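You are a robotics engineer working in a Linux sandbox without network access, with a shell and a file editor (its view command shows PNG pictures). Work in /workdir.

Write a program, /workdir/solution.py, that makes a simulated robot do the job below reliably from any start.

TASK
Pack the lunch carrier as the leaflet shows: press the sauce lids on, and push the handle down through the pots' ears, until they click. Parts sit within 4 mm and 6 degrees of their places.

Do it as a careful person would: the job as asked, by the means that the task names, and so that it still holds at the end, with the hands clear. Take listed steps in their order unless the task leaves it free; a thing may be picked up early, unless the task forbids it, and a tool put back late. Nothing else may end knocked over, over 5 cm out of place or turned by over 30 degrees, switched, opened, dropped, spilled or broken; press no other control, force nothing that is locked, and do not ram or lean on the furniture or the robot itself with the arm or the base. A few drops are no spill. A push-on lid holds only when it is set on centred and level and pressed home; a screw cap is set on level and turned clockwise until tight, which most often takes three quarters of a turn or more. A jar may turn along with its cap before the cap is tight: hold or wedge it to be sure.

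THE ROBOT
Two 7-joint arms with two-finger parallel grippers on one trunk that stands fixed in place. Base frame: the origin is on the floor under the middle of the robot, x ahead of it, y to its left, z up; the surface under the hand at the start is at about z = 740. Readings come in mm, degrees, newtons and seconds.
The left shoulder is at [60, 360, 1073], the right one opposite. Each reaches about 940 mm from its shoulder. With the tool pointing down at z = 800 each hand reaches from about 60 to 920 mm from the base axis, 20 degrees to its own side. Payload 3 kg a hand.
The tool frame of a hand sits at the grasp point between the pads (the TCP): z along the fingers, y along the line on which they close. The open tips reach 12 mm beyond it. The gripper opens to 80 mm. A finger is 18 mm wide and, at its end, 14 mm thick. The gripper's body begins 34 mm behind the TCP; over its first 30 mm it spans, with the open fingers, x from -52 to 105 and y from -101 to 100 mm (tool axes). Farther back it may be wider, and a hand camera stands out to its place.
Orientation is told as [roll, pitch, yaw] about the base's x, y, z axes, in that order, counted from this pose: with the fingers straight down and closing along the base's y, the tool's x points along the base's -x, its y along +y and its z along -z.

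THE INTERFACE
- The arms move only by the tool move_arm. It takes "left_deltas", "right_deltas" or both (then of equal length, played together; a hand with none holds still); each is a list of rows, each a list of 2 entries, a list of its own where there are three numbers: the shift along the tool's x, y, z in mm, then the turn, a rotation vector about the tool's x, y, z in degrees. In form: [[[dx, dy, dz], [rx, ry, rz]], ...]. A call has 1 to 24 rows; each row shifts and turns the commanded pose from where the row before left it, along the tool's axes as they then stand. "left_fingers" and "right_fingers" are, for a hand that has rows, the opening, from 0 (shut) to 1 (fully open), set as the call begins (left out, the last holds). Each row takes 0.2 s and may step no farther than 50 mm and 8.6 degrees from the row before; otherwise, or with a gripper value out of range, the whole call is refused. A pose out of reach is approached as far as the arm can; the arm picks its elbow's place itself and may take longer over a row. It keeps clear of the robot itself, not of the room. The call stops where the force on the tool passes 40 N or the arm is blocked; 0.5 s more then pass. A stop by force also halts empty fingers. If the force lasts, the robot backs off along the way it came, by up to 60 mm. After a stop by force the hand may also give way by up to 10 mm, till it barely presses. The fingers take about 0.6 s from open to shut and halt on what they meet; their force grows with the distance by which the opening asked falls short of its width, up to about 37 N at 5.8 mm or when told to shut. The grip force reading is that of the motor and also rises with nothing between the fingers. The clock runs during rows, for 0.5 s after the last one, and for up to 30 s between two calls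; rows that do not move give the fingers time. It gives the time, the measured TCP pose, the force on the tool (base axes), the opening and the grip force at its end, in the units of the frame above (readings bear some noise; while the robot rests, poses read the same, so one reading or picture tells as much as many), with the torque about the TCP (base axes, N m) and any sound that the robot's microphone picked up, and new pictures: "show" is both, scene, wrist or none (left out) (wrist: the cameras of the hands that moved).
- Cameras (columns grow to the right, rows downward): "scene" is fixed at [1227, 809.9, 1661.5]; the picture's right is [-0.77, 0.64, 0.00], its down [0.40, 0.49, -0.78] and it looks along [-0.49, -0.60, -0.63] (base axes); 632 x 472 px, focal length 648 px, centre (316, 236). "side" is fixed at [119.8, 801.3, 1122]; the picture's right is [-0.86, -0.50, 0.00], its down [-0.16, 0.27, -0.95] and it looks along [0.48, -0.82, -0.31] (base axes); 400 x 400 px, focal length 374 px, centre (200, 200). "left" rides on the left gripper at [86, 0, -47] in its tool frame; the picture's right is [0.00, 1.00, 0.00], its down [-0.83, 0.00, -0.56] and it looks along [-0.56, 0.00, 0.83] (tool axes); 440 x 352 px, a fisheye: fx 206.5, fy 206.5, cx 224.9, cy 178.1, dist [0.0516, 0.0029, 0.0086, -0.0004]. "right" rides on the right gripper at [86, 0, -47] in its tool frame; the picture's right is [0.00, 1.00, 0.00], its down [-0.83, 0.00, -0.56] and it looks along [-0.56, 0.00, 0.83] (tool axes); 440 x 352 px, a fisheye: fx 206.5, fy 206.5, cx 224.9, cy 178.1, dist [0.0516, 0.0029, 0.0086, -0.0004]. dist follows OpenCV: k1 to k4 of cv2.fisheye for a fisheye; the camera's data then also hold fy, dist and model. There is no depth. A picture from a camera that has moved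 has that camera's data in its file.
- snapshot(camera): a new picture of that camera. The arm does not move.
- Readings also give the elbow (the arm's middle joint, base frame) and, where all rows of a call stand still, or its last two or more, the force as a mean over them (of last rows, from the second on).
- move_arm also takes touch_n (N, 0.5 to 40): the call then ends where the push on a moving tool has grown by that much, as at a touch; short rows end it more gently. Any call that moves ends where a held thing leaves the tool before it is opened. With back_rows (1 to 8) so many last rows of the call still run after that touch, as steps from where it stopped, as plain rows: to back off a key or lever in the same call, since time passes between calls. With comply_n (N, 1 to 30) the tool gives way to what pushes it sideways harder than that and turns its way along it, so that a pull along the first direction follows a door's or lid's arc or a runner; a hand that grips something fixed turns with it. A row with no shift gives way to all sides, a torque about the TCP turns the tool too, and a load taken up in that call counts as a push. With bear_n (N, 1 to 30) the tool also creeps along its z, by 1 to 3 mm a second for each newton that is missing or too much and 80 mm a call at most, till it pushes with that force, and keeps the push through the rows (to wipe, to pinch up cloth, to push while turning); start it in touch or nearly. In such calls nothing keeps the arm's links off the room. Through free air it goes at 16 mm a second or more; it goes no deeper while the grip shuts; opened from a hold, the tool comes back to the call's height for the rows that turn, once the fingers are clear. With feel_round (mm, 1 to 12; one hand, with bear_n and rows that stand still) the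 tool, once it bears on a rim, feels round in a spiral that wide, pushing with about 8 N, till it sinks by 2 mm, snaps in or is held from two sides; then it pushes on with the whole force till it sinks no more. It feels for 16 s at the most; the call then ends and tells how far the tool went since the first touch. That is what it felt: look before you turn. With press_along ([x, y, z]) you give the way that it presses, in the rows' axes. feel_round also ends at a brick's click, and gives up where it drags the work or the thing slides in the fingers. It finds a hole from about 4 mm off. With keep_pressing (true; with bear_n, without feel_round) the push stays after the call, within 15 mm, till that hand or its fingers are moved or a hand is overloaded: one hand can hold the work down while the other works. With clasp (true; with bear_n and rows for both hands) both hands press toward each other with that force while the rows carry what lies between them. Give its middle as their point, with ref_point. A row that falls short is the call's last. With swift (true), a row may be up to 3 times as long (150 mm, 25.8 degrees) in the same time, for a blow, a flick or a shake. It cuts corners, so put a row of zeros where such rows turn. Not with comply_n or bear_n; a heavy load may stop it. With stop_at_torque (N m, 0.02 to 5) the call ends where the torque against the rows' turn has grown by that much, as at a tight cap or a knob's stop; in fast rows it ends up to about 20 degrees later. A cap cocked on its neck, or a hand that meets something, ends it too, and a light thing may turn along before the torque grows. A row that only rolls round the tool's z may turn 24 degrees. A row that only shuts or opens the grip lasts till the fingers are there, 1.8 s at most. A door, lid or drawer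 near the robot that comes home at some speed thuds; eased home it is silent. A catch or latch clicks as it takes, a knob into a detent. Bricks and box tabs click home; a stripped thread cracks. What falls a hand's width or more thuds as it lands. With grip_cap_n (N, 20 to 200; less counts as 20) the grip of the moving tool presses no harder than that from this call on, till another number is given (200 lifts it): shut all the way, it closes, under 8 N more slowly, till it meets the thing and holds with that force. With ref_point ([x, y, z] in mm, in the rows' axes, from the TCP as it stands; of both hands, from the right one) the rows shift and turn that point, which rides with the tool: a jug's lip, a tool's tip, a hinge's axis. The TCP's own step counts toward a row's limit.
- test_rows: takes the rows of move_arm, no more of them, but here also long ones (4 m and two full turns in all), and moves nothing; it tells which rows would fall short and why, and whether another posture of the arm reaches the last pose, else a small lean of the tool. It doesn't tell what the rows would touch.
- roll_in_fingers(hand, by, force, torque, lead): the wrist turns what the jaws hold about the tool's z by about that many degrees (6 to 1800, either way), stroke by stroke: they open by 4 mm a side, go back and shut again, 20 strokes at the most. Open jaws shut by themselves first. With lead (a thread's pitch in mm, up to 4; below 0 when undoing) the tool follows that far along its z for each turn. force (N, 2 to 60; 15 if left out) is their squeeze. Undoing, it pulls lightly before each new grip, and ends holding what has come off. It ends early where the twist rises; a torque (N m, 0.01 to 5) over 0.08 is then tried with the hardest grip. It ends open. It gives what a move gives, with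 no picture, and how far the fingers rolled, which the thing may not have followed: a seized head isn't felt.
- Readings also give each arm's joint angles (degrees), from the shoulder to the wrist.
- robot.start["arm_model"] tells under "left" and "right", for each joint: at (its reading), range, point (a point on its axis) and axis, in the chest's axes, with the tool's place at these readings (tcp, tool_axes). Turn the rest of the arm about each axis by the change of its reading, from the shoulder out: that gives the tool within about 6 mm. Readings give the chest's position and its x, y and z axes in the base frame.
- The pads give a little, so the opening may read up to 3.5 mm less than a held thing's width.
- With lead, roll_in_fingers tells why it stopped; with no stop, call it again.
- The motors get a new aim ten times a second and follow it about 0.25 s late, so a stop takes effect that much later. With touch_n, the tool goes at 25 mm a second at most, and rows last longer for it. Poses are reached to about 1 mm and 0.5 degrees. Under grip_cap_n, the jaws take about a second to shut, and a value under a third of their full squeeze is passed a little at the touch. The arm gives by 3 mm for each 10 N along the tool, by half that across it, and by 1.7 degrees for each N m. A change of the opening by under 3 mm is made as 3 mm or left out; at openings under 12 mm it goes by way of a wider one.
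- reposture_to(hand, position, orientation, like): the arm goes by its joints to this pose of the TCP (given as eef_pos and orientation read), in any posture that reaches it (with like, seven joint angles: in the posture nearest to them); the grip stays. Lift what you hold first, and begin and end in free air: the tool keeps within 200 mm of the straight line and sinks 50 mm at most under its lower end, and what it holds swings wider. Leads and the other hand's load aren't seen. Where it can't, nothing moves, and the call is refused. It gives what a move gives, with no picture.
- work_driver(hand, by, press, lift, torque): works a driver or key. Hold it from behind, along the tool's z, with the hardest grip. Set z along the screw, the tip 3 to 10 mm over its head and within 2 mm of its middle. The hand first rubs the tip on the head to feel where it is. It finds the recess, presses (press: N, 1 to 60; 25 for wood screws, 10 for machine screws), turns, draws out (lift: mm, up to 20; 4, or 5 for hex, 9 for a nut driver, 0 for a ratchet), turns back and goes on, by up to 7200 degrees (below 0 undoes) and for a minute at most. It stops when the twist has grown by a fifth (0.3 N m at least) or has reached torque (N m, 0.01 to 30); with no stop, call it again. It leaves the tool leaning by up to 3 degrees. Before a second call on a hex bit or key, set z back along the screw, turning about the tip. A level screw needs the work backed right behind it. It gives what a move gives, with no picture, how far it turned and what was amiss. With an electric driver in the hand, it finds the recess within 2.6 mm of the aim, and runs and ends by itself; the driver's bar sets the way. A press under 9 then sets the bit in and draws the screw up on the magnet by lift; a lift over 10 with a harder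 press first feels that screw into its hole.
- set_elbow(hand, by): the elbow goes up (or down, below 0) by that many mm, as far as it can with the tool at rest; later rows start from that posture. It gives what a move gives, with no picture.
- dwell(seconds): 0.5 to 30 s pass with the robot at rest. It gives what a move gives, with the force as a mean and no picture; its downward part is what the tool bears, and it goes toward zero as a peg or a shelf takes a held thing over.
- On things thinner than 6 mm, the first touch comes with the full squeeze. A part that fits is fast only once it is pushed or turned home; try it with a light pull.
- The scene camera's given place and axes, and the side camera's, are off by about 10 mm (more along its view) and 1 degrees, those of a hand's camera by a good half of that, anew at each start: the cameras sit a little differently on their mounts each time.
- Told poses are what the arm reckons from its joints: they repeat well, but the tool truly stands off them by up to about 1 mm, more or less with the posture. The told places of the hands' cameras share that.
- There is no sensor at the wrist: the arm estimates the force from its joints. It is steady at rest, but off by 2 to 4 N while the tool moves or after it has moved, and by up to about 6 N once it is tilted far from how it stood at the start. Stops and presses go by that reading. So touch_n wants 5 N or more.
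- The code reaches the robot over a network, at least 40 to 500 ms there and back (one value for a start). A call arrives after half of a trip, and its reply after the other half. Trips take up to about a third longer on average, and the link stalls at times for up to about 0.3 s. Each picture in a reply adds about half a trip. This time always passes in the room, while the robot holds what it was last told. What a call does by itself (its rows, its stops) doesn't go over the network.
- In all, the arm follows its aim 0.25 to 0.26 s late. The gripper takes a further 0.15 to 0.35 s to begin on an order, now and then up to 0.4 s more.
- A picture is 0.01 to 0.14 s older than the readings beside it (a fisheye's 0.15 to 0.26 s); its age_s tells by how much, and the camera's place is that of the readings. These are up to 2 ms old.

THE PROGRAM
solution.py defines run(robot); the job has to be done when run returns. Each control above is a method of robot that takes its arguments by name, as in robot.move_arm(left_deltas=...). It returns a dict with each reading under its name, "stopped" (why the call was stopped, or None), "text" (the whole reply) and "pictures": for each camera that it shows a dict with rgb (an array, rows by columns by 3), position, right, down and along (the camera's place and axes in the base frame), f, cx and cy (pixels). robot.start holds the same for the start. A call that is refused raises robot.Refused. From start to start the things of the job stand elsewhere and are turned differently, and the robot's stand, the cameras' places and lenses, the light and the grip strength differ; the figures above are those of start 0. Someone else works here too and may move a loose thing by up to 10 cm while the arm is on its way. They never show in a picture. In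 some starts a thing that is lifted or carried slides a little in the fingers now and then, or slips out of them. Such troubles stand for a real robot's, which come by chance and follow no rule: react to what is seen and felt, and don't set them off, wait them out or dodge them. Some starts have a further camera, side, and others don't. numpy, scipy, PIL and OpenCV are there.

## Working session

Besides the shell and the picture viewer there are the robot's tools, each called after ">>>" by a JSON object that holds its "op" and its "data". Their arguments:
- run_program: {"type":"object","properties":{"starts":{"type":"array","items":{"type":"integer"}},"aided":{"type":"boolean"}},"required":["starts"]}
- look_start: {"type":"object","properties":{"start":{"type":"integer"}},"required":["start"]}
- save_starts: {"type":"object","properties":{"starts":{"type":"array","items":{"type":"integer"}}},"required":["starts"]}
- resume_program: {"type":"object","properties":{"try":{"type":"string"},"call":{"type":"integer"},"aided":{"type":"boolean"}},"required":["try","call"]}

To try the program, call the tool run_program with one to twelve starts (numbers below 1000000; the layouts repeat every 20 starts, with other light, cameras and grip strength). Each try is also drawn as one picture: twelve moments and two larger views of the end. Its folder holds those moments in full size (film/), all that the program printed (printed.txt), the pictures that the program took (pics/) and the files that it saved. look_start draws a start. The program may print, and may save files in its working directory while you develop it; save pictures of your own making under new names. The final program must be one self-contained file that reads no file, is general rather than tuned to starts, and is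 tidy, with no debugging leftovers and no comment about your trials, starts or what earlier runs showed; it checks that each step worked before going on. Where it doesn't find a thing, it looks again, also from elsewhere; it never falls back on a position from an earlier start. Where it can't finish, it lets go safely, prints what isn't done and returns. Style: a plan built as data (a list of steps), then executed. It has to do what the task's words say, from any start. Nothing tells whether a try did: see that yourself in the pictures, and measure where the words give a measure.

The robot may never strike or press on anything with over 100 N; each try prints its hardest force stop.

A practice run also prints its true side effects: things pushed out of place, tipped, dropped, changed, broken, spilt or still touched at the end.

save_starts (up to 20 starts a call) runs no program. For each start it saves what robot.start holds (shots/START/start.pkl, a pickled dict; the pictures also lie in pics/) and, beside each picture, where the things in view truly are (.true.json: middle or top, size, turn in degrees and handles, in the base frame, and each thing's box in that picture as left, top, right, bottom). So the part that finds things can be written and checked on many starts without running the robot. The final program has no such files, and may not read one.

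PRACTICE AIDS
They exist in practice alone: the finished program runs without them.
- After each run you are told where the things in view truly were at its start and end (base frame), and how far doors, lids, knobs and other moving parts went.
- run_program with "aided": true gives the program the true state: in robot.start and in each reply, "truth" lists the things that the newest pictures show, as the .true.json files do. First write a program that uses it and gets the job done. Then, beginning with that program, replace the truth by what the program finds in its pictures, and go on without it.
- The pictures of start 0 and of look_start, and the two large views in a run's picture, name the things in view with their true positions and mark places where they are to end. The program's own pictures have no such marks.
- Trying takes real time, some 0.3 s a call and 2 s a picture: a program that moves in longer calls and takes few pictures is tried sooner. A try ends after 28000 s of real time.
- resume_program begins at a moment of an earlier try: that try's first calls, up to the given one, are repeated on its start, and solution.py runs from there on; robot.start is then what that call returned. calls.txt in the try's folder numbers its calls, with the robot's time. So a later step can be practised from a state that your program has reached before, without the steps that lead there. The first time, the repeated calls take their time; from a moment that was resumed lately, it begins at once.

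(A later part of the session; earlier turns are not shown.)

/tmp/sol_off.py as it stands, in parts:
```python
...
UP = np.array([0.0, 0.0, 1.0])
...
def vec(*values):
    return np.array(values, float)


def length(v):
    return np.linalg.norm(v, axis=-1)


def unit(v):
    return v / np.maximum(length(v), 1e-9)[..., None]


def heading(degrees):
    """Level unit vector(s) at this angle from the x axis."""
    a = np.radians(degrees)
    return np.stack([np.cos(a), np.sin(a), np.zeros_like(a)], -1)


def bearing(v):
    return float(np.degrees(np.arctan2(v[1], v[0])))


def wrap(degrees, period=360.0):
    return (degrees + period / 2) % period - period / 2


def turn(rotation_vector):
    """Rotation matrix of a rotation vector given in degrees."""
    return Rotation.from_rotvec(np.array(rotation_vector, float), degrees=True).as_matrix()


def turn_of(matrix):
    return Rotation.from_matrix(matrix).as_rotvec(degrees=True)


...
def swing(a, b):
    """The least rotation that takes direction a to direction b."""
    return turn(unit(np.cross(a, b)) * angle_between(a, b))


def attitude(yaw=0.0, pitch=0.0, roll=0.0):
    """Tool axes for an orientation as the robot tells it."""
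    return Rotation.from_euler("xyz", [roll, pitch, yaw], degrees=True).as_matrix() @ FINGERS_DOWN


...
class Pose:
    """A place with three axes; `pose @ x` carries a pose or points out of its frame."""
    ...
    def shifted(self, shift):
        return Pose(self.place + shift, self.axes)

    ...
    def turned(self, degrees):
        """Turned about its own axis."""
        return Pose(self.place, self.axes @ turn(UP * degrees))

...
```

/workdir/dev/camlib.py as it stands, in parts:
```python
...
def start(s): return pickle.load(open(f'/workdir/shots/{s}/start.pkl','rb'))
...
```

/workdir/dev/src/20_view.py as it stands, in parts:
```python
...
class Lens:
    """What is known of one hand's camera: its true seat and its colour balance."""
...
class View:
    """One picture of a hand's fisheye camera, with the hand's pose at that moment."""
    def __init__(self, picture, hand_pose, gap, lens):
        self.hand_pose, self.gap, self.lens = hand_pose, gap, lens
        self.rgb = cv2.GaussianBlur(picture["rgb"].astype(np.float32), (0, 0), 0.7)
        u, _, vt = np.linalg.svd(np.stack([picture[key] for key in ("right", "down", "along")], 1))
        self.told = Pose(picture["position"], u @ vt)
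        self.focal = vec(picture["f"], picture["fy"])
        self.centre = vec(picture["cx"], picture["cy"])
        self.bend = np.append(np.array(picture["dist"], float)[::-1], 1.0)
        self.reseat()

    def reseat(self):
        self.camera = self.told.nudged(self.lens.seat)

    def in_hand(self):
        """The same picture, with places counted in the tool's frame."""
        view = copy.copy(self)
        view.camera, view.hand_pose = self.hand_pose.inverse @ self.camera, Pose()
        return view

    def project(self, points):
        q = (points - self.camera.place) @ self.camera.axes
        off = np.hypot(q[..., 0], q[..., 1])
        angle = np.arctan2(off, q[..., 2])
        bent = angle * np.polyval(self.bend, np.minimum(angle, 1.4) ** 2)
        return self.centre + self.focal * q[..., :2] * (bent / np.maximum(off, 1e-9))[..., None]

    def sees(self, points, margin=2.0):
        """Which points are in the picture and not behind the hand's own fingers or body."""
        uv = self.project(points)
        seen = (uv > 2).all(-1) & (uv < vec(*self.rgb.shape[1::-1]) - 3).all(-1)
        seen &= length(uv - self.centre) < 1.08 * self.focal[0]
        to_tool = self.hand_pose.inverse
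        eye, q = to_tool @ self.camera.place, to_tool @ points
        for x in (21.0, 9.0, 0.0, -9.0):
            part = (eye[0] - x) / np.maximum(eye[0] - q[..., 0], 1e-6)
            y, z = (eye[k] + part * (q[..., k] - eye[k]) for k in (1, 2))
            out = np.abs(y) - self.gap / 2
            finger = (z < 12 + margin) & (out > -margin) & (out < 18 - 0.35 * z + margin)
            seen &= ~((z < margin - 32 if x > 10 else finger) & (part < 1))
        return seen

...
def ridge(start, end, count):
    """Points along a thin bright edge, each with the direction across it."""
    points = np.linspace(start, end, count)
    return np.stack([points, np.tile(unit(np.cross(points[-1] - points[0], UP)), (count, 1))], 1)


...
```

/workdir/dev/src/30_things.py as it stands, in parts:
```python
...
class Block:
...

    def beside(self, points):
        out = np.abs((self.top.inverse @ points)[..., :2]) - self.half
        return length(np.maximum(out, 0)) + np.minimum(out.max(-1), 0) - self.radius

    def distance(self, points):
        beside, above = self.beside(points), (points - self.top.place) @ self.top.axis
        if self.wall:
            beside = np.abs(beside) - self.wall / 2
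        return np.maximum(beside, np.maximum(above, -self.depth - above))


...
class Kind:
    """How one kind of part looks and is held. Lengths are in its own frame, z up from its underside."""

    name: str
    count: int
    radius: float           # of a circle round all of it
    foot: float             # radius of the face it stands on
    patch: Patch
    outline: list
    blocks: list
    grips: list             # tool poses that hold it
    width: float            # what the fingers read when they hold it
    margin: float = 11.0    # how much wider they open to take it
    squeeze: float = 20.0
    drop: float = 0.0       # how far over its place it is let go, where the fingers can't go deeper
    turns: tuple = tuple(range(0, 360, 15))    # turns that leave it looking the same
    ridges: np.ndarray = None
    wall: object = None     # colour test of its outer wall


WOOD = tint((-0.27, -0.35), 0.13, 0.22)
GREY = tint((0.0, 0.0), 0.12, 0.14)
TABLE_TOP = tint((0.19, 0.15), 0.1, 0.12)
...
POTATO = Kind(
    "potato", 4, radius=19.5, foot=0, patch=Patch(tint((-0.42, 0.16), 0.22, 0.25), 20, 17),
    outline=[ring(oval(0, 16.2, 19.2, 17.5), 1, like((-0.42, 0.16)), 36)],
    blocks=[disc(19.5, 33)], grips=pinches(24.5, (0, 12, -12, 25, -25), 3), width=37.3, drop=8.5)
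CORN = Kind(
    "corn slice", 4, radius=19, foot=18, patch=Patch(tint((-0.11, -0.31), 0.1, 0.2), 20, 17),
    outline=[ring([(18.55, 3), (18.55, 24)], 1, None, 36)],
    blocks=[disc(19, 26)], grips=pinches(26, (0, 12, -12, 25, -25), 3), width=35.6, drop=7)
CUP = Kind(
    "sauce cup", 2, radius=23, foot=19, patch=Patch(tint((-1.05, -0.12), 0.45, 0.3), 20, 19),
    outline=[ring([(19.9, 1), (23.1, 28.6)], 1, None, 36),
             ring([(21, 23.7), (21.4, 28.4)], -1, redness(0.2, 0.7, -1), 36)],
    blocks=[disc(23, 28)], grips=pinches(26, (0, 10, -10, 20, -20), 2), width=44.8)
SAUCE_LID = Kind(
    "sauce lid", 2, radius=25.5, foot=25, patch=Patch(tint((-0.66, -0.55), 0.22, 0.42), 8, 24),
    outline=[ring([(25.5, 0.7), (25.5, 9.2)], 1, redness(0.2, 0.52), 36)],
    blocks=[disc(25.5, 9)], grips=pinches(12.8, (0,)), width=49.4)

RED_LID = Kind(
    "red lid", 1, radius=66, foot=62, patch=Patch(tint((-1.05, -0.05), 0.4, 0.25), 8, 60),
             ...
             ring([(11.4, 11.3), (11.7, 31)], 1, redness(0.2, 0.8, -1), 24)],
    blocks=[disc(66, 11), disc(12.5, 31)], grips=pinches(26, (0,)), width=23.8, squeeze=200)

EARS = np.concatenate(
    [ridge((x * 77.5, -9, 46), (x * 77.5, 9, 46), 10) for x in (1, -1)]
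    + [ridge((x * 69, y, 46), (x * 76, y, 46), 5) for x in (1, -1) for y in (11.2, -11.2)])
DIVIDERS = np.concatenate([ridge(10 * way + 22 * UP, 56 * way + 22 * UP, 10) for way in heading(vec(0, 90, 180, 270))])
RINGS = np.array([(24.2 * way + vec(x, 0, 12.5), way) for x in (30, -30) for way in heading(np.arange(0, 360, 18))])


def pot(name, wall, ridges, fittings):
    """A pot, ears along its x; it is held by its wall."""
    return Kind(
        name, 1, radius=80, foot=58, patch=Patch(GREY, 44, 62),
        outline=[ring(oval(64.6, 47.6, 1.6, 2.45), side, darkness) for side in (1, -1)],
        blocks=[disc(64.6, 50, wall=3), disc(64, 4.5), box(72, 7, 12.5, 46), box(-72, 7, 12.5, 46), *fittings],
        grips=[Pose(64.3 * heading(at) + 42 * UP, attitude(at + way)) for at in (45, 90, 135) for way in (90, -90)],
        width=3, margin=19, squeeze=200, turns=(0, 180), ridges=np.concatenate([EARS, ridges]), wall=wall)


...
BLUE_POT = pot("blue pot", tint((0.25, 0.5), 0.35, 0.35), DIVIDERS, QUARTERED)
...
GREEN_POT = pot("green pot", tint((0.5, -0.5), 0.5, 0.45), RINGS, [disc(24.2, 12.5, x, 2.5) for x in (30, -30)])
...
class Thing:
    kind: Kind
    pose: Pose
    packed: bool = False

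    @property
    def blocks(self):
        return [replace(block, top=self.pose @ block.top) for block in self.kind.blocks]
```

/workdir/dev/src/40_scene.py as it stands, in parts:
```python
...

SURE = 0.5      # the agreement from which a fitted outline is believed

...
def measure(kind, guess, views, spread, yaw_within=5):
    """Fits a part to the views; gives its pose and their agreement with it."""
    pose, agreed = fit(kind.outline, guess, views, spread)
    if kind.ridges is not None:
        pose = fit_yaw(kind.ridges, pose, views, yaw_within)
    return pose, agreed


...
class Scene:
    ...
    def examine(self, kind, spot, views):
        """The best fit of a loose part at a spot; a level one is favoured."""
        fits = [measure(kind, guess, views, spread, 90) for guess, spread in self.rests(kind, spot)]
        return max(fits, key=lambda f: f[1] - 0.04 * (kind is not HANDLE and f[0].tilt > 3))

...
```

```bash
cd /workdir/dev; python3 - <<'E'
s=open('src/20_view.py').read()
s=s.replace('''        self.reseat()

    def reseat''','''        self.covered = np.zeros(self.rgb.shape[:2], np.uint8)
        self.reseat()

    def reseat''')
s=s.replace('''    def in_hand(self):
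        """The same picture, with places counted in the tool's frame."""
        view = copy.copy(self)
        view.camera, view.hand_pose = self.hand_pose.inverse @ self.camera, Pose()
        return view
''','''    def at(self, hand_pose):
        """The same view with the hand elsewhere; at Pose() places count in the tool's frame."""
        view = copy.copy(self)
        view.camera, view.hand_pose = hand_pose @ self.hand_pose.inverse @ self.camera, hand_pose
        return view

    def behind(self, blocks):
        """The same view, without the parts of the picture that these blocks cover."""
        view = copy.copy(self)
        view.covered = np.zeros_like(self.covered)
        for block in blocks:
            cv2.fillConvexPoly(view.covered, cv2.convexHull(self.project(block.points).astype(np.int32)), 1)
        view.covered = cv2.dilate(view.covered, np.ones((9, 9)))
        return view
''')
s=s.replace('''        seen &= length(uv - self.centre) < 1.08 * self.focal[0]
''','''        column, row = np.moveaxis((uv * seen[..., None]).astype(int), -1, 0)
        seen &= (length(uv - self.centre) < 1.08 * self.focal[0]) & (self.covered[row, column] == 0)
''')
open('src/20_view.py','w').write(s)
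s=open('src/30_things.py').read()
s=s.replace('''    def beside(self, points):''','''    @property
    def points(self):
        ways = heading(np.arange(7.5, 360, 15) if self.radius else np.arange(45, 360, 90))
        rim = np.sign(ways) * (*self.half, 0) + self.radius * ways
        return self.top @ np.concatenate([rim - depth * UP for depth in np.linspace(0, self.depth, 2 + int(self.depth // 40))])

    def beside(self, points):''')
s=s.replace("width=3, margin=19","width=3.5, margin=19")
s=s.replace('''RED_LID = Kind(''','''EARS = np.concatenate(
    [ridge((x * 77.5, -9, 46), (x * 77.5, 9, 46), 10) for x in (1, -1)]
    + [ridge((x * 69, y, 46), (x * 76, y, 46), 5) for x in (1, -1) for y in (11.2, -11.2)])
DIVIDERS = np.concatenate([ridge(10 * way + 22 * UP, 56 * way + 22 * UP, 10) for way in heading(vec(0, 90, 180, 270))])
RINGS = np.array([(24.2 * way + vec(x, 0, 12.5), way) for x in (30, -30) for way in heading(np.arange(0, 360, 18))])
STOREY = 45.0

# Once the red lid is on, the ears of the pot under it tell how the carrier is turned.
RED_LID = Kind(''')
a=s.rindex('EARS = np.conc'); b=s.index('def pot(')
s=s[:a].rstrip()+'\n\n\n'+s[b:]
s=s.replace("width=23.8, squeeze=200)","width=23.8, squeeze=200,\n    ridges=EARS - np.array([STOREY * UP, 0 * UP]))")
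s=s.replace('''    @property
    def blocks(self):
        return [replace(block, top=self.pose @ block.top) for block in self.kind.blocks]
''','''    @property
    def blocks(self):
        return self.kind.blocks_at(self.pose)
''')
s=s.replace('''    wall: object = None     # colour test of its outer wall
''','''    wall: object = None     # colour test of its outer wall

    def blocks_at(self, pose):
        return [replace(block, top=pose @ block.top) for block in self.blocks]
''')
open('src/30_things.py','w').write(s)
s=open('src/40_scene.py').read()
s=s.replace("SURE = 0.5 ","SURE = 0.45").replace("measure(kind, guess, views, spread, 90)","measure(kind, guess, views, spread, 90 if kind.wall else 0)")
s=s.replace("if kind.ridges is not None:","if yaw_within and kind.ridges is not None:")
open('src/40_scene.py','w').write(s)
E
cat > src/50_hand.py <<'E'


# ---------------------------------------------------------------- arms

class Mishap(Exception):
    """Something did not go as planned."""


def gripper(gap):
    """Points on the outside of the fingers and the hand's body, in the tool's frame."""
    points = []
    for z in (12, 3, -5, -10, -15, -21, -30):
        wide, thick = np.interp(-z, (5, 21), (9, 10.5)), np.interp(-z, (5, 21), (14, 26.5))
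        steps = np.linspace(0, 1, 5 if z == 12 else 3)
        points += [((2 * x - 1) * wide, side * (gap / 2 + y * thick), z) for x in steps for y in steps for side in (1, -1)]
    for z, count in ((-32, 11), (-65, 5), (-120, 5)):
        points += itertools.product(np.linspace(-52, 35, count // 2 + 1), np.linspace(-100, 100, count), [z])
        points += itertools.product((58, 82, 105), (-25, 0, 25), [z])
    return vec(*points)


def crowding(points, blocks):
    """For each set of points: 0 in free air, more near the blocks, infinite where they touch."""
    low, high = points.min((0, 1)), points.max((0, 1))
    cost = np.zeros(len(points))
    for block in blocks:
        if block.distance((low + high) / 2) < length(high - low) / 2 + 15:
            room = block.distance(points).min(-1)
            cost += np.where(room > 0.2, 30 * np.exp(-np.abs(room) / 3), np.inf)
    return cost


class Link:
    """The robot, with its latest reply and the number of clicks heard so far."""

    def __init__(self, robot):
        self.robot, self.reply, self.clicks = robot, robot.start, 0

    def move_arm(self, **arguments):
        try:
            self.reply = self.robot.move_arm(**arguments)
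        except self.robot.Refused as refusal:
            raise Mishap(f"a move was refused: {refusal}") from refusal
        self.clicks += any(sound in str(self.reply.get("heard")) for sound in ("snap", "click"))
        return self.reply["stopped"]


class Hand:
    """One arm with its gripper and camera, moved by absolute poses."""

    STILL = [[0.0, 0.0, 0.0], [0.0, 0.0, 0.0]]

    def __init__(self, link, name):
        self.link, self.name = link, name
        self.side = 1 if name == "left" else -1
        self.shoulder = vec(*link.reply["chest position"]) + (60, 360 * self.side, 0)
        self.parking = Pose((480, 520 * self.side, 1040), attitude())
        self.lens = Lens()
        self.load, self.held = None, None    # the thing in the fingers and its pose in the tool's frame

    def reading(self, key):
        return self.link.reply[f"{self.name}_{key}"]

    @property
    def pose(self):
        return Pose(self.reading("eef_pos"), attitude(*self.reading("orientation")[::-1]))

    @property
    def gap(self):
        return self.reading("finger_gap")

    def holds(self, kind):
        return abs(self.gap - kind.width) < min(0.6 * kind.width, 6) and self.reading("grasp_force") > 8

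    def points(self, gap=None):
        """Points on the gripper and its load, in the tool's frame."""
        load = [block.points for block in self.load.kind.blocks_at(self.held)] if self.load else []
        return np.concatenate([gripper(max(self.gap, gap or 0)), *load])

    def lean_and_twist(self, pose):
        """The tool's lean from straight down, its yaw, and how far that is from the wrist's middle."""
        lean = swing(-UP, pose.axis)
        middle = bearing(pose.place - self.shoulder) - 45 * self.side
        twist = wrap(bearing(-(lean.T @ pose.axes)[:, 0]) - middle)
        return turn_of(lean), middle + twist, twist

    def strain(self, pose):
        """How awkward a pose is for the arm; infinite if it is out of reach."""
        flange = pose.place - 207 * pose.axis - self.shoulder
        stretch = length(flange - 88 * unit(flange - (flange @ pose.axis) * pose.axis))
        lean, _, twist = self.lean_and_twist(pose)
        if not (290 < stretch < 705 and abs(twist) < 150 and length(lean) < 62):
            return np.inf
        return 8 * (stretch / 700) ** 8 + 6 * (twist / 150) ** 4 + length(lean) / 8

    def between(self, start, end, shares):
        """Poses on the way from one pose to another, turning the way that the wrist can."""
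        (lean0, yaw0, _), (lean1, yaw1, _) = self.lean_and_twist(start), self.lean_and_twist(end)
        return [Pose(start.place + s * (end.place - start.place),
                     turn(lean0 + s * (lean1 - lean0)) @ attitude(yaw0 + s * (yaw1 - yaw0))) for s in shares]

    def rows(self, start, end, step):
        """Rows of at most `step` mm from one pose to another, easing in and out."""
        (lean0, yaw0, _), (lean1, yaw1, _) = self.lean_and_twist(start), self.lean_and_twist(end)
        spin = length(lean1 - lean0) + abs(yaw1 - yaw0)
        count = int(max(length(end.place - start.place) / step, spin / min(8.2, step / 2))) + 1
        shares = np.cumsum([0.3, 0.7] + [1] * (count - 1) + [0.7, 0.3] if count > 2 else [1] * count)
        poses = [start] + self.between(start, end, shares / shares[-1])
        changes = [before.inverse @ after for before, after in zip(poses, poses[1:])]
        return [[change.place.tolist(), turn_of(change.axes).tolist()] for change in changes]

    def move(self, *path, step=40.0, gap=None, rest=0, **options):
        """Goes through the poses of `path`; gives why it was stopped, or None."""
        path = [self.pose, *path]
        rows = [row for start, end in zip(path, path[1:]) for row in self.rows(start, end, step)] + [self.STILL] * rest
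        if gap is not None:
            options[f"{self.name}_fingers"] = float(np.clip(gap / 80, 0, 1))
        for first in range(0, len(rows), 24):
            stopped = self.link.move_arm(**{f"{self.name}_deltas": rows[first:first + 24]}, **options)
            if stopped:
                return stopped
        return None

    def go(self, *path, **options):
        """A move through free air, which has to arrive."""
        stopped = self.move(*path, **options)
        if stopped or length(self.pose.place - path[-1].place) > 15:
            raise Mishap(f"the {self.name} hand did not arrive: {stopped or 'out of reach'}")

    def settle(self, pose):
        """Takes out the small error that a longer move leaves."""
        for _ in range(2):
            error = self.pose.inverse @ pose
            if length(error.place) > 0.6 or length(turn_of(error.axes)) > 0.35:
                self.go(pose, step=5)

    def feel(self, pose, force=7, step=5.0):
        """Goes slowly toward a pose till it touches something; gives how far short it ends."""
        way = unit(pose.place - self.pose.place)
        self.move(pose, step=step, touch_n=force)
        return (pose.place - self.pose.place) @ way

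    def fingers(self, gap, **options):
        self.move(gap=gap, rest=5, **options)

    def backed(self, distance, pose=None):
        return (pose or self.pose) @ Pose((0, 0, -distance))

    def look(self):
        self.move(rest=1, show="wrist")
        return View(self.link.reply["pictures"][self.name], self.pose, self.gap, self.lens)
E
cat > t_plan.py <<'E'
from off import *
# clearances of the designed puts
for kind,holder,place,others in ((POTATO,BLUE_POT,(27,27,4.5),[(-27,27),(27,-27)]),(CORN,BLUE_POT,(27,27,4.5),[(-27,27),(27,-27)]),(CUP,GREEN_POT,(30,0,4.5),[(-30,0)]),(SAUCE_LID,GREEN_POT,(30,0,29),[(-30,0)])):
    B=holder.blocks+[b for o in others for b in kind.blocks_at(Pose((*o,place[2])))]
    for g in kind.grips:
        P=np.array([Pose(place).shifted(UP*kind.drop).turned(t)@g@gripper(kind.width+5) for t in kind.turns]); c=crowding(P,B); k=c.argmin()
        if not np.isfinite(c[k]): k=np.array([b.distance(P).min(-1) for b in B]).min(0).argmax()
        print(kind.name,round(180-g.tilt),'turn',kind.turns[k],c[k].round(1),'feasible',np.isfinite(c).sum(),np.round([b.distance(P[k]).min() for b in B],1))
E
python3 t_plan.py
```

```text
potato 0 turn 225 48.0 feasible 2 [ 1.5 21.   3.7 23.9  3.5  3.5  9.8  9.8]
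potato 12 turn 225 50.2 feasible 1 [ 4.2 19.4  7.3 15.7  1.9  1.9  6.   6. ]
potato 12 turn 45 50.5 feasible 1 [ 4.2 19.4  7.3 12.5  1.9  1.9  6.   6. ]
potato 25 turn 315 inf feasible 0 [-0.6 18.3  5.5 35.3  0.8  2.7  8.6  5.1]
potato 25 turn 45 75.6 feasible 1 [ 2.3 17.6  5.9 12.3  0.8  0.8  5.1  5.1]
corn slice 0 turn 225 43.0 feasible 2 [ 2.  21.   4.3 23.9  3.5  3.5 10.4 10.4]
corn slice 12 turn 225 45.4 feasible 1 [ 4.2 19.4  7.9 15.7  1.9  1.9  8.3  8.3]
corn slice 12 turn 45 45.7 feasible 1 [ 4.2 19.4  7.9 12.5  1.9  1.9  8.3  8.3]
corn slice 25 turn 135 inf feasible 0 [-0.6 18.3 27.1  2.9  2.7  0.8  7.7  9.2]
corn slice 25 turn 45 68.3 feasible 1 [ 2.3 17.6  6.5 12.3  0.8  0.8  7.7  7.7]
sauce cup 0 turn 180 22.7 feasible 2 [ 1.5 14.  16.5 43.   6.  30.9 30. ]
sauce cup 10 turn 180 18.0 feasible 1 [ 3.  12.6 22.1 36.2  4.6 27.7 20.5]
sauce cup 10 turn 0 inf feasible 0 [-0.3 12.6 22.   2.   4.6 27.7 15.3]
sauce cup 20 turn 180 31.0 feasible 3 [ 1.1 11.6 26.5 27.8  3.6 26.6 10.3]
sauce cup 20 turn 180 inf feasible 0 [-0.2 11.6  2.6 59.1  3.6 29.9 32.4]
sauce lid 0 turn 180 10.6 feasible 6 [ 3.2 25.3 27.8 43.  17.3 32.4 31. ]
```

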